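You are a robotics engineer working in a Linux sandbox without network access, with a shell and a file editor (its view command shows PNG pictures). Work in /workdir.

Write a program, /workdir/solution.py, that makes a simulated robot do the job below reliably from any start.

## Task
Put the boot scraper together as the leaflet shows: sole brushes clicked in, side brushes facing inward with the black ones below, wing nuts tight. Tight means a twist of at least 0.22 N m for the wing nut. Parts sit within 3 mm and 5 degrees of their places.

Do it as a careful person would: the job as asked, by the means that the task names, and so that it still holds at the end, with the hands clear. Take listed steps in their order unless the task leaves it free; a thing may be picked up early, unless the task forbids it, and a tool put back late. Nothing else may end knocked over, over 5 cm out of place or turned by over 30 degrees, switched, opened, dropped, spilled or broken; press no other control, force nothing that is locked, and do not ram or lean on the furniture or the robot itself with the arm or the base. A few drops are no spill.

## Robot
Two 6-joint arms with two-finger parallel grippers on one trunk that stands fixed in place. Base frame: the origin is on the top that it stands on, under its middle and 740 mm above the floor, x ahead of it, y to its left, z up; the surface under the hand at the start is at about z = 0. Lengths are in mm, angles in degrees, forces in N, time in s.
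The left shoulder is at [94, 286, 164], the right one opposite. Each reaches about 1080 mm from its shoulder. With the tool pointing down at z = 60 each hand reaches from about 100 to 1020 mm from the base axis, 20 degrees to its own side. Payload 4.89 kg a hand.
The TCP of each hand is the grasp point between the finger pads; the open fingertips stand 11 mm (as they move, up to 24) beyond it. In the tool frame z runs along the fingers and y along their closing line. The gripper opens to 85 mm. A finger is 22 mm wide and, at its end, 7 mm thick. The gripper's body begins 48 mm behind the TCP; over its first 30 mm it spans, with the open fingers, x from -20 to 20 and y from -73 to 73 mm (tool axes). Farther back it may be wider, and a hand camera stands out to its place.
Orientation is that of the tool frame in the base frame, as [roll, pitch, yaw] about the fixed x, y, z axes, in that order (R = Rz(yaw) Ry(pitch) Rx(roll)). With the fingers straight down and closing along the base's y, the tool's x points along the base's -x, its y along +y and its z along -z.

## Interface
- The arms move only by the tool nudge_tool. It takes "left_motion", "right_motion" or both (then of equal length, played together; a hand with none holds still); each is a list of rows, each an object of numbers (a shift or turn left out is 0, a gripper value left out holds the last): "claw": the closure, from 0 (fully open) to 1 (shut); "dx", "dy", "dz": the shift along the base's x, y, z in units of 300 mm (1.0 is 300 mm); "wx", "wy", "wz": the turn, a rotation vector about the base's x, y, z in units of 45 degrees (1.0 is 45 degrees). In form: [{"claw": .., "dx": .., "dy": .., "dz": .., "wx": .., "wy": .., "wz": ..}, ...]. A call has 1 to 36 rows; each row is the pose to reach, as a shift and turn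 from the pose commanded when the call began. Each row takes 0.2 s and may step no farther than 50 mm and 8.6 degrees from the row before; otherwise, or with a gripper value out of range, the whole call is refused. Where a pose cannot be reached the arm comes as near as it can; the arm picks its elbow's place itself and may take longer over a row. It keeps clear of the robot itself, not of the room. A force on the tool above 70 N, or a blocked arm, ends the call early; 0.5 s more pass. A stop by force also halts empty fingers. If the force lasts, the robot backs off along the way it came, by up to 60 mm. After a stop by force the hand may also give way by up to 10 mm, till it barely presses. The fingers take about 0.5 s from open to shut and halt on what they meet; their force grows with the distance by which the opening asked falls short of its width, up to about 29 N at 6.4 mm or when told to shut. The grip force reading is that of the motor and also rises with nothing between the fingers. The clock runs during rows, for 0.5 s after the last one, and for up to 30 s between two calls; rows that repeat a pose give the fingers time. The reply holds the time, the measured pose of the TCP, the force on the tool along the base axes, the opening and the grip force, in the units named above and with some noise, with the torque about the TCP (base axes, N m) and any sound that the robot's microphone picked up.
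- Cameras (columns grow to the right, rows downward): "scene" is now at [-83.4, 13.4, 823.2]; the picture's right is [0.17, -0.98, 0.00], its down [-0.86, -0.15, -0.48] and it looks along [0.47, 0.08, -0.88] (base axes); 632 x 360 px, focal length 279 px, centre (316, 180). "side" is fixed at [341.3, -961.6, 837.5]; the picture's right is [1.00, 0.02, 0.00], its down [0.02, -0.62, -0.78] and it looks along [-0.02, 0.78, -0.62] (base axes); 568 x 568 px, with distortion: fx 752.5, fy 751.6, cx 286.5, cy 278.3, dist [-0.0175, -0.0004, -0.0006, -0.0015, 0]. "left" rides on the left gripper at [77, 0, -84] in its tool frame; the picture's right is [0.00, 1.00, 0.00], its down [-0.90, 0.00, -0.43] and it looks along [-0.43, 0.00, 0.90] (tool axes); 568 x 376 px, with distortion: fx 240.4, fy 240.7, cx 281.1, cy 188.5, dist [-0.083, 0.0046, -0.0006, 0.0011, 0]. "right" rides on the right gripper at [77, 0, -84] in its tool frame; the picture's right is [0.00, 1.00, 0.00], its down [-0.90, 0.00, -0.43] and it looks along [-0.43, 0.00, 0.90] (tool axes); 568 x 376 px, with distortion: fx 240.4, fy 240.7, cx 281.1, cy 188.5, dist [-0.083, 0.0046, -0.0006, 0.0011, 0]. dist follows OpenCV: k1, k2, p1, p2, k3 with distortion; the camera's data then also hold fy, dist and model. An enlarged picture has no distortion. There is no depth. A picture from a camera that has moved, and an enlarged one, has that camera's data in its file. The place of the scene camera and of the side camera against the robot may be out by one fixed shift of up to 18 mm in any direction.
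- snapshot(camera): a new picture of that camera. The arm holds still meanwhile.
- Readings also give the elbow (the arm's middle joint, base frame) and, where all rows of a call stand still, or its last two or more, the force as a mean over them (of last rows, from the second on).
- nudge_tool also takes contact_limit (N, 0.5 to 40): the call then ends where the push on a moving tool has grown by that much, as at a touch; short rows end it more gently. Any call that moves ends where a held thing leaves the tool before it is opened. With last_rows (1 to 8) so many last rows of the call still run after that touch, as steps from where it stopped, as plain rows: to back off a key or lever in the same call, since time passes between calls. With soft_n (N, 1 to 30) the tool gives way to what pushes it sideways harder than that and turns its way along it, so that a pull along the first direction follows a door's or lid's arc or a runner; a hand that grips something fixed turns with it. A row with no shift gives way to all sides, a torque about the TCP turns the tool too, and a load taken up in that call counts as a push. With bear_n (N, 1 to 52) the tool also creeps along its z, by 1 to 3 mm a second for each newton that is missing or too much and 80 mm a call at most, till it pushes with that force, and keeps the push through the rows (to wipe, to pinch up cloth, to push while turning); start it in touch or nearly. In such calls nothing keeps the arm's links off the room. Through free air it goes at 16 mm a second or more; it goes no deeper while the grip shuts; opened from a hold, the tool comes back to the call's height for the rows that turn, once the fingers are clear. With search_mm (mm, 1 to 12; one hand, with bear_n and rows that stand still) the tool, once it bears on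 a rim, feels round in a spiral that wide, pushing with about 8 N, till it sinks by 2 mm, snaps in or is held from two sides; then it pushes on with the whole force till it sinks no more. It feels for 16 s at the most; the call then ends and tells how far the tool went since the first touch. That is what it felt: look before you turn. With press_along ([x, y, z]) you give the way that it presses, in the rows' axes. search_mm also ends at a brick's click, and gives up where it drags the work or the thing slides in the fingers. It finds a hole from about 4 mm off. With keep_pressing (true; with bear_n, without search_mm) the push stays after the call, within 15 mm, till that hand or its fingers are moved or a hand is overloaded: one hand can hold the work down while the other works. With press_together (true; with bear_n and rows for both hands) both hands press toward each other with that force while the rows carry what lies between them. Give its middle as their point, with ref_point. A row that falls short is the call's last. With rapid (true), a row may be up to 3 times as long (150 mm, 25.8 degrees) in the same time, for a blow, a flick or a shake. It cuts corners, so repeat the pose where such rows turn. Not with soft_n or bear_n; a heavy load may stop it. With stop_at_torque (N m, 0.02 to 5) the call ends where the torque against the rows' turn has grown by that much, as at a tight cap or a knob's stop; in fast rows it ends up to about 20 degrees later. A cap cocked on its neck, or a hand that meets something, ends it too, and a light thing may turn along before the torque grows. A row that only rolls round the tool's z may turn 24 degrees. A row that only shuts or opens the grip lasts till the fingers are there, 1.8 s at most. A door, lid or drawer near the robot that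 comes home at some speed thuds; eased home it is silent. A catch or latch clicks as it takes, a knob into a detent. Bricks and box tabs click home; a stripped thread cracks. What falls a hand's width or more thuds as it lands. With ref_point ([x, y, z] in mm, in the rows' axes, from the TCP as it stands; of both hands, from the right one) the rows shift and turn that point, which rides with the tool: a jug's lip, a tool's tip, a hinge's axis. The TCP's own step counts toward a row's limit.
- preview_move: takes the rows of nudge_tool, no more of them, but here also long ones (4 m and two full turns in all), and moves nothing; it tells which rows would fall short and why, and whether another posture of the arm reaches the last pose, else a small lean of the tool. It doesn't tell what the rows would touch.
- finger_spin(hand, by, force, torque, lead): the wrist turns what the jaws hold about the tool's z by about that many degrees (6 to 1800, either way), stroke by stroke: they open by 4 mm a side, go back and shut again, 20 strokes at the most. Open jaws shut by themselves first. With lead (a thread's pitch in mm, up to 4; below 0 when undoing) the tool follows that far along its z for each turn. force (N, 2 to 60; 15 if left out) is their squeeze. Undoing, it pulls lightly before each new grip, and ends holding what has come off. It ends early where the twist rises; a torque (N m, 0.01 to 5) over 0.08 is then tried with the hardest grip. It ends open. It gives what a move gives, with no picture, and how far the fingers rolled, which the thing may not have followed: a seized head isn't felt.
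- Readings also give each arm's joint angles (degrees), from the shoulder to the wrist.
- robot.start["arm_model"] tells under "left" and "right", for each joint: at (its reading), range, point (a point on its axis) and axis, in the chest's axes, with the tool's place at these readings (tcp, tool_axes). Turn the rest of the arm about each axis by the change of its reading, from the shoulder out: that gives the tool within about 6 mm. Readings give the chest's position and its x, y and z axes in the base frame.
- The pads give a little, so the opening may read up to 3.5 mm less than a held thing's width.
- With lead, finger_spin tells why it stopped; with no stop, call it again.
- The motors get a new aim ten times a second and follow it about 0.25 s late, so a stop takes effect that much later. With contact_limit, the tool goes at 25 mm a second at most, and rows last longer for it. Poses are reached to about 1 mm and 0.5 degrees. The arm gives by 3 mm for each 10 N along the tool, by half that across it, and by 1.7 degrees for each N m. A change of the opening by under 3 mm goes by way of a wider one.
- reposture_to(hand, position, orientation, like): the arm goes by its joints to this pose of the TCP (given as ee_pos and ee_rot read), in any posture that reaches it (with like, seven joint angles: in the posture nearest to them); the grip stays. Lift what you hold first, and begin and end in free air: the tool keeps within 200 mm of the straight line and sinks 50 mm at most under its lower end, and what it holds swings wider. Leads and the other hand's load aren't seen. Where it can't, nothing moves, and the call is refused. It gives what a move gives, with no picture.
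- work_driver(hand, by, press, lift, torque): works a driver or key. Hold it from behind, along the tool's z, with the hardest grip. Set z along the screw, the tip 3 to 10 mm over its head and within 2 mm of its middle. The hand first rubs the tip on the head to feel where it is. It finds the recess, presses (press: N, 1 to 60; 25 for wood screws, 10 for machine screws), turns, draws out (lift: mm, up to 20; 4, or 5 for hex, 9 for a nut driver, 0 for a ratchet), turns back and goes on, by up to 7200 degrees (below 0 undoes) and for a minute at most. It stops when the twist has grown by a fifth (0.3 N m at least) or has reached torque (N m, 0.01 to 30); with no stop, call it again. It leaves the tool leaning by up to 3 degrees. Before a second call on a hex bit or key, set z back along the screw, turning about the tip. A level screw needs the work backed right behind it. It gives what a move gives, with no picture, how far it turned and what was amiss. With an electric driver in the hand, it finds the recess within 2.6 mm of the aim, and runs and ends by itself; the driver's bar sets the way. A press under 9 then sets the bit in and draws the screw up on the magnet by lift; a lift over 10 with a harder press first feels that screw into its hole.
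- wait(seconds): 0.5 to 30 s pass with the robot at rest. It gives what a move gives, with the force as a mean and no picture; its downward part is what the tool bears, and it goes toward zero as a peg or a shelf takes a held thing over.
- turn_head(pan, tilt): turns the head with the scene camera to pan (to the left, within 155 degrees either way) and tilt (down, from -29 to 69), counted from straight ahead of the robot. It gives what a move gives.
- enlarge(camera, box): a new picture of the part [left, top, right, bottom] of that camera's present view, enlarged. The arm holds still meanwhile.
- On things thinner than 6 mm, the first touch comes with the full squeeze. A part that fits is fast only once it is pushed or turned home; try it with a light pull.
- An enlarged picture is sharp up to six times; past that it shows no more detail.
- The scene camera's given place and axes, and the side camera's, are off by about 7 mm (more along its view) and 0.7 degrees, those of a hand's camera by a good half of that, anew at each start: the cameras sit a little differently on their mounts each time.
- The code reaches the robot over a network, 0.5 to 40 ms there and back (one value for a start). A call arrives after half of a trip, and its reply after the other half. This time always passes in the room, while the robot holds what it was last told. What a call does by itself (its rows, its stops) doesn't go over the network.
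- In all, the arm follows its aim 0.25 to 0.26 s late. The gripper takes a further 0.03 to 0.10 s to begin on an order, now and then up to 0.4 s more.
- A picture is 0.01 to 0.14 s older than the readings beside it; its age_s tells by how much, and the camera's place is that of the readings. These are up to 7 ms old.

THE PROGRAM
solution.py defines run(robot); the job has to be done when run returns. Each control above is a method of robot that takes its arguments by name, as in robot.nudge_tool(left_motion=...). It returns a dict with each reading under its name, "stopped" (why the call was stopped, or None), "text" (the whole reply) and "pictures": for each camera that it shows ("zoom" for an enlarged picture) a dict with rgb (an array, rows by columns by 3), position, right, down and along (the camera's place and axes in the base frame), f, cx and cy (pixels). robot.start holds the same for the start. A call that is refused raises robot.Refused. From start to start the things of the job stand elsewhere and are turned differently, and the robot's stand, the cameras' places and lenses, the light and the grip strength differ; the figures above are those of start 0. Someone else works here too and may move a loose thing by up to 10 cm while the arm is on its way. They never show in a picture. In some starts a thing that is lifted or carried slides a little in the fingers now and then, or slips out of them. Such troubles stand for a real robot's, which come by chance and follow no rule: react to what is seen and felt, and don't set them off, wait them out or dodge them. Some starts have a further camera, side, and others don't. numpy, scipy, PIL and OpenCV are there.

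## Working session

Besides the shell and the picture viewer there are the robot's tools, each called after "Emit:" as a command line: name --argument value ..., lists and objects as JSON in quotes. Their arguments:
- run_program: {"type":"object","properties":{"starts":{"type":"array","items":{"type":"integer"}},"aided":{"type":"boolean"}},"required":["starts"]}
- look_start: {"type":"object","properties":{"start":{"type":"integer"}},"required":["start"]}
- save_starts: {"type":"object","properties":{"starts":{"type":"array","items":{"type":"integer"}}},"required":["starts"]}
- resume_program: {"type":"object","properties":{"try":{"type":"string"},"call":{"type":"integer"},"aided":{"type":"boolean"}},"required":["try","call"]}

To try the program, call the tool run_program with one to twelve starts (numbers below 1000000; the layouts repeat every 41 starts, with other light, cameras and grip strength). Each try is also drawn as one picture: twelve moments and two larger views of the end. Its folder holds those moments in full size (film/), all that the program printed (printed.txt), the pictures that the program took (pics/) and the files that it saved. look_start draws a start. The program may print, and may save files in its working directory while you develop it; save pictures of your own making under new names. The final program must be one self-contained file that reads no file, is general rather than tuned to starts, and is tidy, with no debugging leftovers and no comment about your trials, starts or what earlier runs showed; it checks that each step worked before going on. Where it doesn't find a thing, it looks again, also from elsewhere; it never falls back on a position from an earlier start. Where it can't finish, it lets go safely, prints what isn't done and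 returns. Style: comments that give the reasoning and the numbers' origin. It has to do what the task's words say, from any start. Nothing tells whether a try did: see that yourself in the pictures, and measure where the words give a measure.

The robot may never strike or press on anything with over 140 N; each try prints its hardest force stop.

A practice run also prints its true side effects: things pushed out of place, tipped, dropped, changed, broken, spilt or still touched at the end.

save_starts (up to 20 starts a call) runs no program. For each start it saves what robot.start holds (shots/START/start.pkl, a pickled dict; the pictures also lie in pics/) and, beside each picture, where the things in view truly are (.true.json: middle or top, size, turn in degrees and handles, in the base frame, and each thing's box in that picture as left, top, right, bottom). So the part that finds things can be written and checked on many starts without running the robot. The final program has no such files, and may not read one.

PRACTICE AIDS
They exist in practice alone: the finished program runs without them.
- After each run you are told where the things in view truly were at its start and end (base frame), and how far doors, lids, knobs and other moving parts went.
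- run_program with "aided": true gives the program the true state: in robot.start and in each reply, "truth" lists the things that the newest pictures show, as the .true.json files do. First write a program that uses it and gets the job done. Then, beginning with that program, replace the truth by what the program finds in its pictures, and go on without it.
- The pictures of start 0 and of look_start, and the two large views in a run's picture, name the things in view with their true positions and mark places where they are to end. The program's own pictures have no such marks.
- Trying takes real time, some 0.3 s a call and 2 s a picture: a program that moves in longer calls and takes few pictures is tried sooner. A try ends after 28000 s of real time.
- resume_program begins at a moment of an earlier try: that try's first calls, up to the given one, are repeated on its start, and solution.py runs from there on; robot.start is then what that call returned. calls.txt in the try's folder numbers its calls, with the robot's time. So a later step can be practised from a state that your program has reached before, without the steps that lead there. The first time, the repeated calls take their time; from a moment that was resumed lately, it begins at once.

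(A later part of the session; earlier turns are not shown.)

```bash
cd /workdir; cat src/p7_fit.py src/p8_grip.py
```

```text
# ---------------------------------------------------------------- measuring things by their edges

def line_edge(start, end, z, count, weight=1.0, foot=None):
    """Rows of x, y, z, z of the foot, outward normal and weight; the outside is on the right.

    An edge with a foot is an outline: seen from its outside, it lies at the foot of the upright face.
    """
    along = np.subtract(end, start)
    normal = np.array([along[1], -along[0]]) / norm(along)
    rest = [z, z if foot is None else foot, *normal, weight / count]
    return np.c_[np.linspace(start, end, count), np.tile(rest, (count, 1))]


def round_edge(centre, radius, z, weight=1.0, foot=None, angles=np.arange(0, 360, 10)):
    rest = np.ones((len(angles), 1))
    return np.c_[centre + radius * heading(angles), z * rest, (z if foot is None else foot) * rest,
                 heading(angles), weight / len(angles) * rest]


def both_ends(edges):
    """The edges, and the same turned by half a turn."""
    return np.r_[edges, edges * [-1, -1, 1, 1, -1, -1, 1]]


@dataclass(frozen=True, eq=False)
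class Outline:
    """Edges of a thing. inside tells which way the tints change on entering it, if that is known."""
    edges: np.ndarray
    inside: tuple = None
    blur: float = 0.25


HUB_ANGLES = np.r_[25:156:10]
SIDE_BRUSH_OUTLINE = Outline(np.r_[round_edge((-50, -13.5), 5, 26), round_edge((50, -13.5), 5, 26),
                                   line_edge((-70, -0.5), (70, -0.5), 26, 30, 0.5)], blur=0.5)
OUTLINES = {
    BLACK: SIDE_BRUSH_OUTLINE,
    YELLOW: SIDE_BRUSH_OUTLINE,
    SOLE: Outline(both_ends(np.r_[line_edge((65, -15), (65, 15), 16, 25, foot=0),
                                  line_edge((-55, -18), (62, -18), 16, 40, foot=0)]), (1, -0.7, 0), 0.5),
    BAR: Outline(both_ends(np.r_[line_edge((65, -2), (65, 2), 42, 9, 0.5),
                                 line_edge((-60, -2.8), (60, -2.8), 42, 40)]), (-1, 1, 0), 0.4),
    SLEEVE: Outline(np.r_[round_edge((0, 0), 8.9, 28), round_edge((0, 0), 4.6, 28, 0.6)]),
    NUT: Outline(both_ends(np.r_[round_edge((0, 0), 8.4, 10.5, foot=0, angles=HUB_ANGLES),
                                 line_edge((11, -2), (17, -2), 17, 6, 0.15, foot=10),
                                 line_edge((17, 2), (11, 2), 17, 6, 0.15, foot=10)]), (0.1, -0.35, 0)),
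}
TURN_REACH = {BLACK: 3, YELLOW: 3, SOLE: 3, BAR: 3, SLEEVE: 0, NUT: 8}  # by how much find can be out
LEAST_FIT = {BLACK: 0.5, YELLOW: 0.5, SOLE: 0.25, BAR: 0.3, SLEEVE: 0.45, NUT: 0.3}  # 60 % of a usual fit
# The bar's end face, which narrows toward its top edge.
END_CORNERS = [(-21, 6), (-21, -6), (11, -6), (21, -2.8), (21, 2.8), (11, 6), (-21, 6)]
END_OUTLINE = Outline(np.concatenate([line_edge(start, end, BAR.length, 12)
                                      for start, end in zip(END_CORNERS, END_CORNERS[1:])]), blur=0.3)
# A stud's top is a plain disc: an edge round it, and none inside.
STUD_OUTLINE = Outline(np.r_[round_edge((0, 0), 3, 0), round_edge((0, 0), 1.9, 0, -0.5),
                             round_edge((0, 0), 0.9, 0, -0.3)], blur=0.15)


def measure(picture, thing, outline, reach, turn=0.0):
    """The thing moved to where its edges fit the picture best, with the fit as its score (0 to 1).

    reach is how far to search, along and across the thing, and turn by how many degrees.
    """
    pixel = picture.pixel_size(thing.points(outline.edges[:, :3]).mean(0))
    reach = np.broadcast_to(np.asarray(reach, float), 2)
    radius = norm(outline.edges[:, :2]).max()
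    step = max(1.5 * outline.blur, pixel, reach.max() / 20)
    spans, score = np.r_[reach, np.radians(turn) * radius], 0.0
    while step > 0.015:
        if step >= outline.blur / 3 or not score:
            blur = max(max(outline.blur, 0.7 * step) / pixel, 0.9)
            tint = tints(cv2.GaussianBlur(picture.rgb.astype(np.float32), (0, 0), blur) + 8)
            tint = tint * [2, 2, 1] if outline.inside is None else tint @ np.array(outline.inside)[:, None]
            # Scaled so that a clean step of the tints by 1 gives 1, whatever the blur.
            slopes = [2.5 * blur * slope.astype(np.float32) for slope in np.gradient(tint, axis=(1, 0))]
        local, foot = outline.edges[:, :3].copy(), outline.edges[:, 3]
        normals, weights = on_table(outline.edges[:, 4:6]) @ about_z(thing.yaw).T, outline.edges[:, 6]
        facing = ((picture.place - thing.points(local)) * normals).sum(1) > 0
        local[facing, 2] = foot[facing]
        points = thing.points(local)
        pixels = picture.project(points)
        across = (picture.project(points + np.cross(UP, normals)) - pixels) @ [[0, -1], [1, 0]]
        outward = picture.project(points + normals) - pixels
        across *= (np.sign((across * outward).sum(1)) / norm(across))[:, None]
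        # How the pixels move for a mm along, a mm across, and a turn by a mm at the radius.
        motions = [on_table(heading(thing.yaw)), on_table(heading(thing.yaw + 90)),
                   np.cross(UP, points - on_table(thing.xy)) / radius]
        moves = np.stack([(picture.project(points + m) - picture.project(points - m)) / 2 for m in motions])
        trials = np.array(list(itertools.product(*[step * np.arange(-n, n + 1) for n in np.ceil(spans / step)])))
        scores = []
        for chunk in np.array_split(trials, len(trials) // 4000 + 1):
            at = (pixels + np.tensordot(chunk, moves, 1)).astype(np.float32)
            change = sum(cv2.remap(slope, at, None, cv2.INTER_LINEAR).reshape(*at.shape[:2], -1)
                         * across[:, axis, None].astype(np.float32) for axis, slope in enumerate(slopes))
            change = norm(change) if outline.inside is None else np.maximum(-change[..., 0], 0)
            scores.append(change / (change + 0.1) @ (weights * picture.shows(points)))
        scores = np.concatenate(scores)
        best, score = trials[scores.argmax()], scores.max() / max(weights[weights > 0].sum(), 1e-9) + 1e-9
        thing = replace(thing, xy=thing.points([*best[:2], 0])[:2], yaw=thing.yaw + np.degrees(best[2] / radius))
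        spans, step = np.minimum(spans, step), step / 3
    return replace(thing, score=float(score))


@dataclass
class Sighting:
    """Where the top of a stud shows in a picture."""
    picture: Picture
    index: int
    pixel: np.ndarray
    weight: float = 1.0

    def miss(self, base):
        top = stud_tops(base)[self.index]
        return (self.picture.project(top) - self.pixel) * self.picture.pixel_size(top) * self.weight


def sight_stud(picture, base, index, reach):
    top = stud_tops(base)[index]
    stud = measure(picture, Thing(BASE, top[:2], 0, top[2]), STUD_OUTLINE, reach)
    whole = picture.shows(stud.points(on_table(ring(4.5)))).all()
    # Tops fit with 0.4 and more, other things with 0.32 at most.
    return [Sighting(picture, index, picture.project(stud.points([0, 0, 0])))] if whole and stud.score > 0.35 else []


def fit_base(base, sightings, cameras=()):
    """The base where the sightings put it. Cameras that are named have their mounts fitted too."""
    def moved(change):
        for i, camera in enumerate(cameras):
            camera.mount = change[4 + 6 * i:10 + 6 * i]
        return replace(base, xy=base.xy + change[:2], yaw=base.yaw + change[2], z=base.z + change[3])

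    # What to expect: a mount is out by 4 mm and half a degree, a sighting by 0.15 mm.
    leeway = np.r_[50, 50, 10, 1 if cameras else 0.01, np.tile([4, 4, 4, 0.5, 0.5, 0.5], len(cameras))]

    def misses(change):
        trial = moved(change)
        return np.concatenate([sighting.miss(trial) for sighting in sightings] + [0.15 * change / leeway])

    change = np.zeros(len(leeway))
    for loss, scale in (("soft_l1", 1.0), ("cauchy", 0.3)):
        change = least_squares(misses, change, loss=loss, f_scale=scale, x_scale=leeway).x
    return moved(change)


# ---------------------------------------------------------------- choosing grips

GRIP_GAP = 2.0  # least gap beside the fingers and the arm on the slow way down
LOOK_RISE = 70.0  # over its grip, where the fingers clear the highest part, the hand looks at a part


@dataclass
class Grip:
    hand: Hand
    kind: Kind
    local: np.ndarray  # the hand's pose in the part's own frame
    opening: float
    width: float  # of the part between the pads
    level: np.ndarray  # local once the part has lined up with the pads
    cost: float = 0.0
    askew: bool = False  # the part may not be the way up that it is taken to be
    righted: "Grip" = None  # the same grip once the hand has turned a lying part up

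    def pose(self, thing):
        """The hand's pose when the part is where the thing is."""
        tilt = about_z(thing.yaw)[:2, :2] @ self.local[3:5]
        return self.hand.arm.unwound(np.r_[thing.points(self.local[:3]), tilt, self.local[5] + thing.yaw])

    def part(self, pose):
        """Where the part is when the hand has that pose."""
        yaw = pose[5] - self.local[5]
        foot = pose[:3] - about_z(yaw) @ self.local[:3]
        return Thing(self.kind, foot[:2], yaw, foot[2])

    def shift(self, along):
        """Takes note that the part sits so much farther along the pads."""
        self.local = self.local - np.r_[along * heading(self.local[5]), 0, 0, 0, 0]

    def load(self):
        """The part as a row of spheres in the tool frame."""
        sizes = np.array([self.kind.length, self.kind.width, self.kind.height])
        _, thick, long = np.sort(sizes)
        row = np.outer(spread((long - thick) / 2, int(np.ceil(long / thick))), np.eye(3)[sizes.argmax()])
        return np.c_[(row + sizes[2] / 2 * UP - self.local[:3]) @ tool_axes(self.local), np.full(len(row), thick / 2)]


# How a tipped part is turned one step back. For each: how it lies afterwards; a point of the pads
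# (toward their lower corner, back from their tips); the point of the part that this holds, before
# and after; and ways for the hand's yaw, lean and roll, before and after, that keep its camera and
# its fingers' corners just clear of the table.
# Brushes fall the rest of the way; a sole brush can come to rest on its ramp at 45 degrees. A lying
# nut is 90 to 122 degrees from upright, is taken by the tips of its wings, and comes to stand from 24.
# The bar would need a finger under it to be rolled up, so it goes by way of standing on end.
ROLL_OVER = [((0, 0, 0), (0, 0, 57)), ((180, 0, 0), (180, 0, -57))]
ROLL_EITHER_WAY = list(itertools.product([(0, 0, 0), (180, 0, 0)], [(0, 0, -55), (180, 0, 55)]))
RIGHTING = {
    LYING[SOLE]: (SOLE, (0, 0), (0, 0, 24), (0, 8, 28), ROLL_OVER),
    UPSIDE_DOWN[SOLE]: (LYING[SOLE], (0, 0), (0, 0, 24), (0, 8, 28), ROLL_OVER),
    **{ways[kind]: (kind, (0, 0), (0, 0, 38), (0, -3, 32), ROLL_EITHER_WAY)
       for ways in (LYING, UPSIDE_DOWN) for kind in (BLACK, YELLOW)},
    LYING[SLEEVE]: (SLEEVE, (6.5, 6), (0, 5, 9), (0, 0, 19), [((270, -40), (270, 50)), ((90, 50), (90, -40))]),
    LYING[NUT]: (NUT, (9, 3), (0, 5, 4), (0, 4, 18.5), [((270, -43), (270, 55)), ((90, 55), (90, -43))]),
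    UPSIDE_DOWN[NUT]: (LYING[NUT], (0, 0), (0, 0, 12), (0, 4, 12),
                       [((0, 0, 0), (0, 0, 30)), ((180, 0, 0), (180, 0, -30))]),
    LYING[BAR]: (BAR_ON_END, (8, 3), (0, 0, 5.7), (0, -0.3, 65),
                 [((yaw, lean), (90, lean + 90)) for yaw in (0, 180) for lean in (-30, -20)]),
    BAR_ON_END: (BAR, (0, 8), (4.5, 0, 75), (-10, 0, 25.5), [((0, lean), (0, lean - 90)) for lean in (60, 70)]),
}


def righting_grips(hand, kind):
    result, (low, back), before, after, ways = RIGHTING[kind]
    for way in ways:
        yaw, lean = way[0][:2]
        width = kind.length if yaw % 180 else kind.width
        pad = [-np.sign(lean) * low, 0, fingertip(width) - back]
        first, last = (make_pose((0, 0), 0, *turn) for turn in way)
        first[:3], last[:3] = before - tool_axes(first) @ pad, after - tool_axes(last) @ pad
        righted = Grip(hand, result, last, width + 8, width, last, askew=True)
        yield Grip(hand, kind, first, width + 16, width, first, -100, righted=righted)


def grips(hand, kind, upright):
    """Ways to hold a part. To be fitted it is held upright at its middle, else any way will do.

    For a tipped part, the ways that turn it back count as upright.
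    """
    if kind.tipped_from:
        yield from righting_grips(hand, kind)
    leans, heights = (0, -12, 12, -24, 24, -36, 36, 48), (kind.tips, kind.height - 9)
    # Each way is a yaw, a shift along the pads and across them, a lean, a roll and a height of the tips.
    if upright:
        yaws = () if kind.tipped_from else ANY_YAW if kind is SLEEVE else (0, 180)
        ways = [(yaw, 0, 0, 0, 0, kind.tips) for yaw in yaws]
    elif kind.length > 100:
        shifts = (0, -15, 15, -30, 30, 10 - kind.length / 2, kind.length / 2 - 10)
        ways = itertools.product((0, 180), shifts, (0,), leans, (0, -8, 8, -15, 15, -23, 23, -30, 30), heights)
    else:
        ways = [*itertools.product(ANY_YAW, (0, -7, 7), (0,), leans, (0,), heights),
                *itertools.product(ANY_YAW, (0, -7, 7), (-3, 3), (0,), (0,), heights)]
    for yaw, shift, aside, lean, roll, height in ways:
        # Unless it is round, the part turns till two of its sides lie against the pads.
        squared = yaw if kind is SLEEVE else 90 * round(yaw / 90)
        width = kind.length if squared % 180 == 90 else kind.width
        # The fingers' lowest corner stays clear of the table, and the higher finger must get a hold.
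        leaning, rolling, turning = np.abs(np.sin(np.radians([lean, roll, yaw - squared])))
        span = width * np.sqrt(1 - rolling ** 2) + kind.height * rolling + kind.length * turning / 2
        tips = max(height, 2.5 + 11 * leaning + (span / 2 + 4) * rolling)
        if tips - 8 * leaning + width / 2 * rolling > kind.height - 6 or (roll and abs(lean) > 12):
            continue
        local, level = make_pose((0, 0), 0, yaw, lean, roll), make_pose((0, 0), 0, squared, lean)
        for pose in local, level:
            pose[:3] = np.r_[shift * heading(pose[5]), tips + 8] - (fingertip(width) - 8) * tool_axes(pose)[:, 2]
        local[:2] += aside * heading(yaw + 90)
        cost = abs(lean) + abs(shift) + 10 * abs(aside) + 2 * abs(roll) + abs(yaw - squared)
        cost += 45 * (kind is NUT and width > kind.width)
        askew = bool(roll or aside or abs(yaw - squared) > 15 or abs(shift) > kind.length / 4 or height > kind.tips)
        for spare in (kind.opening - kind.width, 7):
            yield Grip(hand, kind, local, min(round(span) + spare, 85), width, level,
                       cost + 60 * (height > kind.tips) + kind.opening - kind.width - spare, askew)


def way_down_gap(hand, poses, opening, boxes, load=NOTHING):
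    """Least gap round the arm and round the fingers on the way straight down to each pose."""
    poses = np.atleast_2d(poses)
    gaps = box_distance(from_tool(poses, finger_points(opening).reshape(-1, 3)), boxes).min(1)
    for share in (0, 0.25, 0.5, 1):
        left = gaps > 0
        if left.any():
            on_the_way = poses[left] + np.outer(TRAVEL_Z - poses[left, 2], lift(share))
            gaps[left] = np.minimum(gaps[left], hand.room_left(on_the_way, load, boxes, fingers=False))
    return gaps


def tightness(gap):
    return 5 * max(12 - gap, 0)


def clear_grips(hand, part, upright):
    """The grips with which the hand gets at a part where it lies and sees it, the best first."""
    boxes, clear = hand.room.boxes(without=part), []
    least = GRIP_GAP / 4 if part.astray else GRIP_GAP  # one that has fallen into a gap is felt for
    options = list(grips(hand, part.kind, upright))
    for opening in {grip.opening for grip in options}:
        group = [grip for grip in options if grip.opening == opening]
        poses = np.array([grip.pose(part) for grip in group])
        sights = np.linspace(from_tool(poses, CAMERA_AT[None])[:, 0] + LOOK_RISE * UP, part.points(UP), 12)
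        in_view = part.astray | (box_distance(sights, hand.room.furniture()).min(0) > 5)
        clear += [replace(grip, cost=grip.cost + tightness(gap))
                  for grip, gap in zip(group, way_down_gap(hand, poses, opening, boxes) * in_view) if gap >= least]
    return sorted(clear, key=lambda grip: grip.cost)


def easiest_grip(hands, part):
    """The best of all grips that get at a part, or None."""
    best = [grip for hand in hands for grip in clear_grips(hand, part, upright=False)[:1]]
    return min(best, key=lambda grip: grip.cost, default=None)


def shoves(hands, part):
    """Ways to push a part to where it is easier to grip: hand, first and last pose, and the part there."""
    kind, boxes, here = part.kind, hands[0].room.boxes(without=part), easiest_grip(hands, part)
    walls = [shape for shape in boxes if shape[6] > part.z + 8]
    shapes = np.array([make_pose((0, 0), 0, yaw, lean, roll) for yaw, lean, roll in
                       itertools.product(range(0, 360, 30), (0, -20, 20, 40), (0, -20, 20))])
    fingers = from_tool(shapes, finger_points(0).reshape(-1, 3))
    shapes[:, 2] = part.z + min(kind.height / 3, 5) - fingers[..., 2].min(1)
    low = fingers[..., 2] < fingers[..., 2].min(1, keepdims=True) + kind.height  # where they can meet the part
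    for distance, angle in itertools.product((30, 60, 100), range(0, 360, 90 if kind.length > 100 else 45)):
        way = heading(part.yaw + angle)
        track = [replace(part, xy=part.xy + share * distance * way) for share in np.linspace(0, 1, 6)]
        gaps = box_distance([on_table(there.spine()[:, :2]) for there in track], walls).min(1)
        if gaps.min() < min(gaps[0], kind.width / 2) - 2:
            continue
        ahead = (fingers[..., :2] @ way).max(1, where=low, initial=-99)
        behind = ((part.corners()[:, :2] - part.xy) @ way).min() - ahead
        touching = shapes + np.pad(part.xy + np.outer(behind, way), ((0, 0), (0, 4)))
        options = []
        for hand in hands:
            poses = [hand.arm.unwound(touching + np.r_[length * way, 0, 0, 0, 0])
                     for length in (-6, distance / 2, distance)]
            gaps = np.min([way_down_gap(hand, some, 0, boxes) for some in poses], 0)
            options += [(tightness(gap) + norm(start[3:5]), hand, start, end)
                        for gap, start, end in zip(gaps, poses[0], poses[-1]) if gap >= GRIP_GAP]
        there = options and easiest_grip(hands, track[-1])
        if there and (here is None or there.cost < here.cost - 10):
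            yield *min(options, key=lambda option: option[0])[1:], track[-1]


def fitting_gaps(hand, place, base):
    """For each yaw of the hand over the base, the gap that the arm keeps as it fits a part."""
    upright = next(grips(hand, place.kind, upright=True))
    poses = [upright.pose(place.on(base, yaw)) for yaw in ANY_YAW]
    gaps = way_down_gap(hand, poses, place.kind.opening, hand.room.furniture())
    if place.kind is NUT:  # from there, each stroke goes half a turn clockwise
        gaps = np.min([np.roll(gaps, shift) for shift in range(len(ANY_YAW) // 2 + 1)], 0)
    return dict(zip(ANY_YAW, gaps))


def out_of_reach(hands, base, gap):
    """Whether the base has an empty place at which neither hand can work with that gap.

    Nor will it do if an arm's heel cannot swing past the finished scraper.
    """
    finished = [place.box(base) for place in itertools.chain(*STEPS)]
    if any(hand.arm.heel_gaps(ALL_ROUND, finished).min() < gap for hand in hands):
        return True
    for place in hands[0].room.empty_places():
        yaws = [(yaw + flip) % 360 for yaw in place.yaws for flip in (0, 180)]
        if not any(max(map(fitting_gaps(hand, place, base).get, yaws)) >= gap for hand in hands):
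            return True
    return False


def best_fitting(hands, parts, places):
    """The grip, part, place and yaw with which a part is best taken straight to a place, or None."""
    base, ways = hands[0].room.base, []
    for hand in hands:
        picks = [(grip, part) for part in parts for grip in clear_grips(hand, part, upright=True)]
        for place in places if picks else ():
            gaps = fitting_gaps(hand, place, base)
            for (grip, part), yaw in itertools.product(picks, place.yaws):
                gap = gaps[(yaw + grip.local[5]) % 360]
                if gap >= GRIP_GAP:
                    turn = abs(wrap(base.yaw + yaw - part.yaw))
                    cost = grip.cost + tightness(gap) - min(gap, 60) / 6 + 6 * hand.parked + turn / 60
                    ways.append((cost, grip, part, place, yaw))
    return min(ways, key=lambda way: way[0])[1:] if ways else None


def free_spots(room, kind):
    """Where a part could be put down in the kit's half of the table.

    First come roomy spots near the base, but not so near the robot that the part might roll under it.
    """
    far, left = room.corner
    spots = [Thing(kind, xy, yaw) for xy in grid(np.arange(120, far - 90, 25), np.arange(left - 880, left - 90, 25))
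             for yaw in ((0, 45, 90, 135) if kind.length > 100 else (0,))]
    gaps = box_distance([spot.spine() for spot in spots], room.boxes()).min(1) - kind.width / 2
    costs = [norm(spot.xy - room.base.xy) + 3 * max(190 - spot.xy[0], 0) for spot in spots] - 6 * np.minimum(gaps, 45)
    return [spots[i] for i in np.argsort(costs) if gaps[i] > 22]


def clear_spots(grip, least_gap):
    """A choice of the free spots at which the grip can put its part down, the best first."""
    hand, room = grip.hand, grip.hand.room
    turns = (0, 180) if grip.kind.length > 100 else range(0, 360, 45)
    spots = [replace(spot, yaw=spot.yaw + turn) for spot in free_spots(room, grip.kind) for turn in turns]
    for first in range(0, len(spots), 200):
        some = spots[first:first + 200]
        gaps = way_down_gap(hand, [grip.pose(spot) for spot in some], grip.opening, room.boxes(), grip.load())
        clear = [spot for spot, gap in zip(some, gaps) if gap > least_gap]
        yield from clear[::1 + len(clear) // 15]


def best_spot(held, places):
    """The grip with which a carried part is put down, turned up if it is made for that, and the spot; or None."""
    hands = hand, _ = held.hand, held.hand.other
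    turned = replace(held.righted or held, width=held.width)

    def leads_on(spot):
        """Whether the part is well taken up from there for one of the places, or to be turned further."""
        if spot.kind.tipped_from:
            return any(clear_grips(either, spot, upright=True) for either in hands)
        way = best_fitting(hands, [spot], places)
        return way and way[0].cost < 15

    def at_hand(spot):
        grip = easiest_grip(hands, spot)
        return grip and grip.cost < 40

    for grip, gap, suits in ((turned, 12, leads_on), (turned, 4, leads_on), (turned, 4, at_hand),
                             (held, 4, at_hand), (held, GRIP_GAP, bool)):
        for spot in clear_spots(grip, gap):
            if suits(spot) and hand.route(hand.aim, at_height(grip.pose(spot), TRAVEL_Z)):
                return grip, spot
    return None
```

```bash
cd /workdir; cat src/p90_look.py src/p92_job.py
```

```text
# ---------------------------------------------------------------- looking round

# Points to look down at, as x and the distance from the table's left edge; together they cover
# all of the table that the arms sweep over. Each look takes in a circle of this radius.
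STATIONS = [(520, 170), (520, 430), (225, 430), (225, 170), (225, 690), (520, 690), (520, 950), (225, 950)]
LOOK_RADIUS = 235.0


def look_down(hands, xy):
    """A wide and an enlarged picture of the table round a point, or none if no hand gets there."""
    target = np.r_[xy, 20.0]
    left_first = xy[1] > hands[0].room.corner[1] - 560
    for hand in hands if left_first else hands[::-1]:
        found = hand.viewpoint(target, 400, 300)
        if found is not None and hand.route(hand.aim, found[0]):
            hand.travel(found[0])
            return [hand.snapshot(), hand.zoom(target + on_table(ring(190, 18)))]
    return []


def looks(hands, points):
    """Looks down at one point after the other, and yields each point with its pictures."""
    for xy in points:
        pictures = look_down(hands, xy)
        if pictures:
            yield xy, pictures


def stations(room, shift=(0, 0)):
    return [np.add((x, room.corner[1] - beside), shift) for x, beside in STATIONS]


def map_table(room, views):
    """Takes the table's corner and the easels from the views, and returns the table's plan."""
    pictures = [picture for _, pair in views for picture in pair]
    room.corner = table_corner(pictures)
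    plan = Plan(pictures, (90, room.corner[1] - 1400), room.corner - 8, 0, 3.0)
    room.fixtures = easels(plan)
    return plan


def find_base(room, views, reach=LOOK_RADIUS):
    """The base as the first view shows it that surely does, else as the best one does, or None."""
    found = []
    for xy, pictures in views:
        found += find(BASE, pictures, xy, reach, room.furniture())
        if any(base.score > SURE_MATCH[BASE] for base in found):
            break
    if not found:
        return None
    base = max(found, key=lambda base: base.score)
    before = room.base or base
    return replace(base, yaw=before.yaw + wrap(base.yaw - before.yaw, 180))


def glance_at_base(hand):
    base = hand.room.base
    return find_base(hand.room, [(base.xy, [hand.snapshot()])], 130) or base


def note_parts(room, xy, pictures, lost=None):
    """Brings the list of loose parts up to date with a view. One of the kind lost may lie anyhow."""
    seen = [trust(room, part) for kind in KIT
            for part in find(kind, pictures, xy, LOOK_RADIUS, room.furniture() + room.scraper())]
    if lost is not None:
        known = [part.xy for part in sure_parts(room)]
        seen = [replace(part, astray=part.kind is lost and not near(part.xy, known, 14)) for part in seen]
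        strays = find_astray(room, lost, pictures[:1], xy, LOOK_RADIUS)
        seen += [replace(part, score=0.9 * part.score) for part in strays]  # one view tells less than several
    for part in room.loose:  # one that ought to show and does not gives way to the next that is found
        if norm(part.xy - xy) < 150 and pictures[0].shows(part.corners()).all():
            part.score *= 1 if near(part.xy, [other.xy for other in seen], 12) else 0.6
    room.loose = sort_out(seen + room.loose, room.missing)
    for part in sure_parts(room):  # it may have been taken for clutter before
        room.clutter = [shape for shape in room.clutter if box_distance(on_table(part.xy), [shape]) > 0]


def stud_views(hand):
    """Takes the hand to four poses of unlike yaw, lean and height over the base, or else near it."""
    base = hand.room.base
    for yaw, lean, z in ((-100, 0, 200), (-30, 25, 200), (30, -10, 260), (100, 13, 190)):
        # So far from the base's middle the hand has the studs' tops in the middle of its view.
        aside = CAMERA_AT[0] - (z - CAMERA_AT[2] - STUD_TOP) * np.tan(np.radians(SIGHT - lean))
        changes = np.array(list(itertools.product((0, -20, 20), (0, 50, 100), (0, 60), range(0, 360, 60))))
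        poses = hand.arm.unwound([make_pose(base.xy + aside * heading(yaw + turn) + shift * heading(way),
                                            z + higher, yaw + turn, lean) for turn, shift, higher, way in changes])
        best = hand.first_clear(poses, np.abs(changes[:, :3]).sum(1))
        if best is not None:
            view = [poses[best]]
        else:
            slant = 25 * heading(direction(hand.arm.shoulder[:2] - base.xy) + 0.6 * yaw)
            view = hand.viewpoint(stud_tops(base).mean(0), z + 60, slant=slant)
        if view and hand.route(hand.aim, view[0]):
            hand.travel(view[0])
            yield


def studs_in_view(hand, pose, base):
    """The indices of the studs whose tops are bare and show from a pose."""
    view = hand.view(pose)
    if hand.grip is not None:
        view.hide(hand.grip.part(pose).corners(3))
    for part in hand.room.loose:
        if part.z + part.kind.height > STUD_TOP - 10:
            view.hide(part.corners(3))
    capped = [place.xy for place in hand.room.filled if place.kind is NUT]
    return [index for index, top in enumerate(stud_tops(base))
            if tuple(STUDS[index]) not in capped and view.shows(top + on_table(ring(6))).all()]


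def sight_studs(hand, base, reach):
    return [sighting for index in studs_in_view(hand, hand.pose, base)
            for sighting in sight_stud(hand.zoom([stud_tops(base)[index]]), base, index, reach)]


def calibrate(hands):
    """Finds from the studs how the cameras sit and which way round the base lies. Tells if all fits."""
    room, ways = hands[0].room, {0: [], 180: []}
    room.studs_known, yaw = False, room.base.yaw
    for hand in hands[::-1]:
        hand.camera.mount = np.zeros(6)
        for _ in stud_views(hand):
            # The base as this very view shows it tells best where the studs are in the pictures.
            seen = glance_at_base(hand)
            seen = replace(seen, yaw=yaw + wrap(seen.yaw - yaw, 180))
            room.base = room.base if room.studs_known else seen
            # The studs stand 15 mm off the plate's middle, so they show only for the right way round.
            for turn in ways:
                if len(ways[turn]) + 3 > len(ways[180 - turn]):
                    ways[turn] += sight_studs(hand, replace(seen, yaw=seen.yaw + turn), 12)
        turn, sightings = max(ways.items(), key=lambda way: len(way[1]))
        if len(sightings) >= 7:
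            room.base = fit_base(replace(seen, yaw=seen.yaw + turn), sightings, [either.camera for either in hands])
            room.studs_known = True
    fitting = [sighting.picture.camera for sighting in sightings if norm(sighting.miss(room.base)) < 0.6]
    return len(fitting) > 0.8 * len(sightings) and all(fitting.count(hand.camera) >= 7 for hand in hands)


def look_about(hand):
    """Pictures to both sides, for which only the wrist turns, and only as far as it is clear."""
    start, pictures = hand.aim, []
    for side in (-1, 1):
        poses = np.linspace(start, np.r_[start[:5], hand.arm.bearing(start) + 150 * side], 16)
        gaps = hand.room_left(poses, other=hand.other.pose)
        clear = poses[np.minimum.accumulate(gaps) >= min(MARGIN, gaps[0])]
        hand.roll(clear[-1, 5] - hand.aim[5])
        pictures.append(hand.snapshot())
    return pictures


def survey(hands):
    room = hands[0].room
    first = [hand.picture_from(hand.robot.start["pictures"][hand.side]) for hand in hands]
    for picture in first:
        learn_table_tint(picture)
    room.corner = table_corner(first)
    # The kit lies on the left. Before that arm swings, it has to know of any studs beside its heel.
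    room.base = find_base(room, [(hands[0].arm.shoulder[:2] + [200, 0], first[:1] + look_about(hands[0]))])
    hemmed_in = room.base and hands[0].arm.heel_gaps(ALL_ROUND, room.scraper()).min() < 3
    for shift in ((0, 0), (40, -50), (-40, 50)):
        try:
            views = list(looks(hands, stations(room, shift)))
            map_table(room, views)
            room.base = find_base(room, views) or room.base
            if room.base and (calibrate(hands) or calibrate(hands)):
                views = list(looks(hands, stations(room))) if hemmed_in else views  # the arm is freer now
                break
        except Trouble as trouble:
            print(f"{trouble}; trying again")
    else:
        raise Trouble("the base and its studs were not found")
    plan = map_table(room, views)  # once more, now that the cameras are known
    for view in views:
        note_parts(room, *view)
    elsewhere = plan.seen & (box_distance(on_table(plan.xy), room.boxes()) > 25)
    room.foreign = {material: plan.xy[elsewhere & (share > 0.7)] for material, share in surfaces(plan).items()}
    room.clutter = clutter(plan, room.boxes())


def go_to_view(hands, target, distance, slant=(0, 0)):
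    """Takes a hand to where its camera has that view of a point. Returns the hand, or None."""
    views = [(*view, hand) for hand in hands if (view := hand.viewpoint(target, distance, slant=slant))]
    for pose, _, hand in sorted(views, key=lambda view: view[1] + 8 * view[2].parked):
        if hand.route(hand.aim, pose):
            hand.travel(pose)
            return hand
    return None


def look_round(hands, kind, xy, reach):
    """Parts of a kind near a point, however they lie, as they show from above and from three sides."""
    room, pictures = hands[0].room, []
    on_scraper = box_distance(on_table(xy), room.scraper()) < reach
    target = np.r_[xy, 40.0 if on_scraper else 15.0]
    for slant in [(0, 0), *ring(24, 3)]:
        if hand := go_to_view(hands, target, 210 + reach, slant):
            pictures.append(hand.zoom(target + on_table(ring(reach + kind.length / 2 + 25))))
    found = find_astray(room, kind, pictures, xy, reach, range(0, 103 if on_scraper else 43, 6)) if pictures else []
    return [part for part in found if part.score > 0.55 * SURE_MATCH[part.kind]]


def search(hands, kind, around=None):
    """Looks until all loose parts of a kind are known: round a point, on the scraper, and then everywhere."""
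    room = hands[0].room

    def all_known():
        parts = [part for part in room.loose if part.kind.standing is kind]
        return sum(part.score > 0.7 * SURE_MATCH[part.kind] for part in parts) >= room.missing(kind)

    for xy, reach in ((around, 120), (room.base.xy, 170)):
        if xy is not None:
            room.loose = sort_out(look_round(hands, kind, xy, reach) + room.loose, room.missing)
            if all_known():
                return
    room.searches += 1
    for view in looks(hands, stations(room, 50 * heading(110 * room.searches))):
        note_parts(room, *view, kind)
        if all_known():
            return


def look_closely(hands, part):
    """How a part that has gone astray lies. It is astray no more if it stands on the table."""
    room, seen = hands[0].room, part
    for _ in range(3):
        before, found = seen, look_round(hands, part.kind.standing, seen.xy, 45)
        if not found:
            break
        seen = found[0]
        if norm(seen.xy - before.xy) < 30:
            # A nut on its wing tips looks upright, except in the look from close by that it has failed.
            if seen.kind is NUT and not seen.z and near(seen.xy, [other.xy for other in room.let_downs], 6):
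                seen = replace(seen, kind=UPSIDE_DOWN[NUT])
            stands = not seen.z and not seen.kind.tipped_from and seen.score >= 0.9 * SURE_MATCH[seen.kind]
            return replace(seen, astray=not stands)
    raise PartMissing(f"the {part.kind.name} is not where it seemed to be", part)


def look_at_end(hands, bar):
    """The bar as it stands on end. Only from here does it show which of its edges is the top one."""
    top = bar.points(bar.kind.height * UP)
    if hand := go_to_view(hands, top, 170):
        picture = hand.zoom(top + on_table(ring(40)))
        fits = [measure(picture, replace(bar, yaw=bar.yaw + turn), END_OUTLINE, 8, 8) for turn in (0, 180)]
        seen = max(fits, key=lambda fit: fit.score)
        if seen.score > 0.4:
            return replace(seen, score=1.0)
    raise PartLost("the scraper bar has not stayed standing on end", bar)


def stud_lookout(hand, over, tried):
    """A pose near the one over the base from which the studs show, above all those under that one."""
    base = hand.room.base
    poses = over + np.pad(grid(spread(75, 7), spread(75, 7)), ((0, 0), (0, 4)))
    poses = [pose for pose in poses[hand.room_left(poses) >= min(MARGIN, hand.room_left(over)[0])]
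             if all(stride(pose - other) > 30 for other in tried)]
    worth = np.where(norm(stud_tops(base)[:, :2] - over[:2]) < 60, 150, 30)
    return min(poses, key=lambda pose: stride(pose - over) - worth[studs_in_view(hand, pose, base)].sum(), default=over)


def base_by_studs(hand, guess, reach, point):
    """The base as its studs show it, within reach of a guess, or None. Studs near a point count most."""
    sightings = [replace(sighting, weight=100 / (60 + norm(stud_tops(guess)[sighting.index, :2] - point)))
                 for sighting in sight_studs(hand, guess, reach)]
    least = np.clip(len(studs_in_view(hand, hand.pose, guess)), 1, 2)  # two check each other
    for count in range(len(sightings), least - 1, -1):
        for some in itertools.combinations(sightings, count):
            base = fit_base(guess, some)
            if max(norm(sighting.miss(base)) for sighting in some) < 0.8:
                return base
    return None


def locate_base(hand, over):
    """Measures the base anew from about a pose over it; it is loose, and pressing on it can shift it."""
    room, tried = hand.room, []
    for reach in (4, 8, 12):
        tried.append(stud_lookout(hand, over, tried))
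        hand.travel(tried[-1])
        base = (base_by_studs(hand, room.base, reach, over[:2])
                or base_by_studs(hand, glance_at_base(hand), 12, over[:2]))
        if base:
            room.base = base
            return
    raise BaseLost("the studs are not where they were")


def inspect(hand, part):
    """A part measured from close by. Its yaw stays near the old one if it looks the same both ways."""
    kind, room = part.kind, hand.room
    period, seen = PATTERNS[kind][1], part
    for _ in range(3):  # a part far off the picture's middle may reach beyond its border
        before, picture = seen, hand.zoom(seen.corners(24))
        found = find(kind, [picture], seen.xy, 14, room.furniture())
        if not found:
            break
        seen = replace(found[0], yaw=part.yaw + (wrap(found[0].yaw - part.yaw, period) if period else 0))
        if norm(seen.xy - before.xy) < 12:
            fitted = measure(picture, seen, OUTLINES[kind], (12, 4) if kind in (BLACK, YELLOW) else 4, TURN_REACH[kind])
            if fitted.score < LEAST_FIT[kind]:
                break
            aslant = abs(hand.pose[3:5] @ heading(part.yaw)) > 4  # then a sole's bristles hide one of its edges
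            return replace(seen if kind is SOLE and aslant else fitted, score=1.0)
    raise PartMissing(f"the {kind.name} is not where it was", part)


# ---------------------------------------------------------------- the job

MOST_TRIES = 25  # steps in a row that fit no part


def make_way(hands, parts, places=None):
    """Moves one of the parts to a better spot, or else something that lies in the way of that."""
    room, shapes = hands[0].room, [part.box() for part in parts]
    neighbours = [other for other in room.loose if all(other is not part for part in parts)
                  and box_distance(other.spine(), shapes).min() < 70]
    if room.fumbles >= 2 and any(shove(hands, part) for part in parts):
        return
    if set_aside(hands, parts, places) or any(shove(hands, part) for part in parts) or set_aside(hands, neighbours):
        return
    # What is only guessed to be in the way is left to the sense of touch next time.
    middles = [part.points(UP) for part in parts]
    room.clutter = [shape for shape in room.clutter if box_distance(middles, [shape]).min() > 30]
    for hand in hands:
        hand.shunned = []
    raise PartLost(f"no {parts[0].kind.name} can be got at", parts[0])


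def rescue(hands, part):
    """Takes a part that has gone astray one step nearer to standing on the table, or to its place."""
    seen = look_at_end(hands, part) if part.kind is BAR_ON_END else look_closely(hands, part)
    hands[0].room.exchange(part, seen)
    if seen.astray and not press_home(hands, seen):
        make_way(hands, [seen])


def advance(hands, places):
    """Fits a part at one of the places, or does what has to be done before that."""
    room, kind = hands[0].room, places[0].kind
    parts = [part for part in room.loose if part.kind is kind]
    strays = [part for part in room.loose if part.astray]
    if strays:
        rescue(hands, max(strays, key=lambda part: part.score))
    elif "pop" in room.heard:
        reseat_soles(hands)
    elif out_of_reach(hands, room.base, GRIP_GAP if room.filled else 5):
        pull_base(hands)
    elif not parts:
        search(hands, kind)
    elif way := best_fitting(hands, parts, places):
        grip, part, place, yaw = way
        pick_up(grip, part)
        fit(grip.hand, place, yaw)
    else:
        make_way(hands, parts, places)


def free_hands(hands):
    """Gets both hands empty and into free air."""
    for hand in hands:
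        if hand.grip is not None:
            hand.grip = replace(hand.grip, askew=True)
            if hand.aim[2] < TRAVEL_Z - 10:
                hand.lift_out()
            put_down(hand)
        elif hand.aim[2] < TRAVEL_Z - 5:
            hand.let_go()
            hand.rise()


def recover(hands, trouble):
    """Frees the hands and looks for what has gone astray."""
    room = hands[0].room
    free_hands(hands)
    if isinstance(trouble, BaseLost):
        room.base = find_base(room, looks(hands, [room.base.xy] + stations(room))) or room.base
    if isinstance(trouble, PartLost):
        part = trouble.part
        room.exchange(part)
        if isinstance(trouble, PartMissing) or (room.fumbles >= 2 and part.score < SURE_MATCH[part.kind]):
            room.let_downs.append(part)
        search(hands, part.kind.standing, part.xy)


def assemble(hands):
    """Goes through the leaflet's steps. A sole brush that has been knocked out is put in again first."""
    room, trouble, tries = hands[0].room, None, 0
    while room.empty_places():
        empty = next(empty for step in STEPS if (empty := [place for place in step if place not in room.filled]))
        done, tries = len(room.filled), tries + 1
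        if tries > MOST_TRIES:
            raise Trouble(f"too many tries for the {empty[0].kind.name}")
        try:
            if trouble is not None:
                recover(hands, trouble)
            trouble = None
            advance(hands, empty)
        except Trouble as newest:
            print(f"{newest}; trying again")
            trouble = newest
        if len(room.filled) > done:
            tries = 0


def run(robot):
    room = Room()
    hands = left, right = Hand(robot, "left", room), Hand(robot, "right", room)
    left.other, right.other = right, left
    try:
        survey(hands)
        assemble(hands)
    except Trouble as trouble:
        print(f"Stopped: {trouble}.")
    try:
        free_hands(hands)
        for hand in hands if room.base else ():
            hand.park()
    except Trouble as trouble:
        print(f"The arms stay where they are: {trouble}.")
    undone = [f"a {place.kind.name} is not fitted" for place in room.empty_places()] + room.faults
    print(f"Not done: {'; '.join(undone)}." if undone else "The boot scraper is put together.")
```

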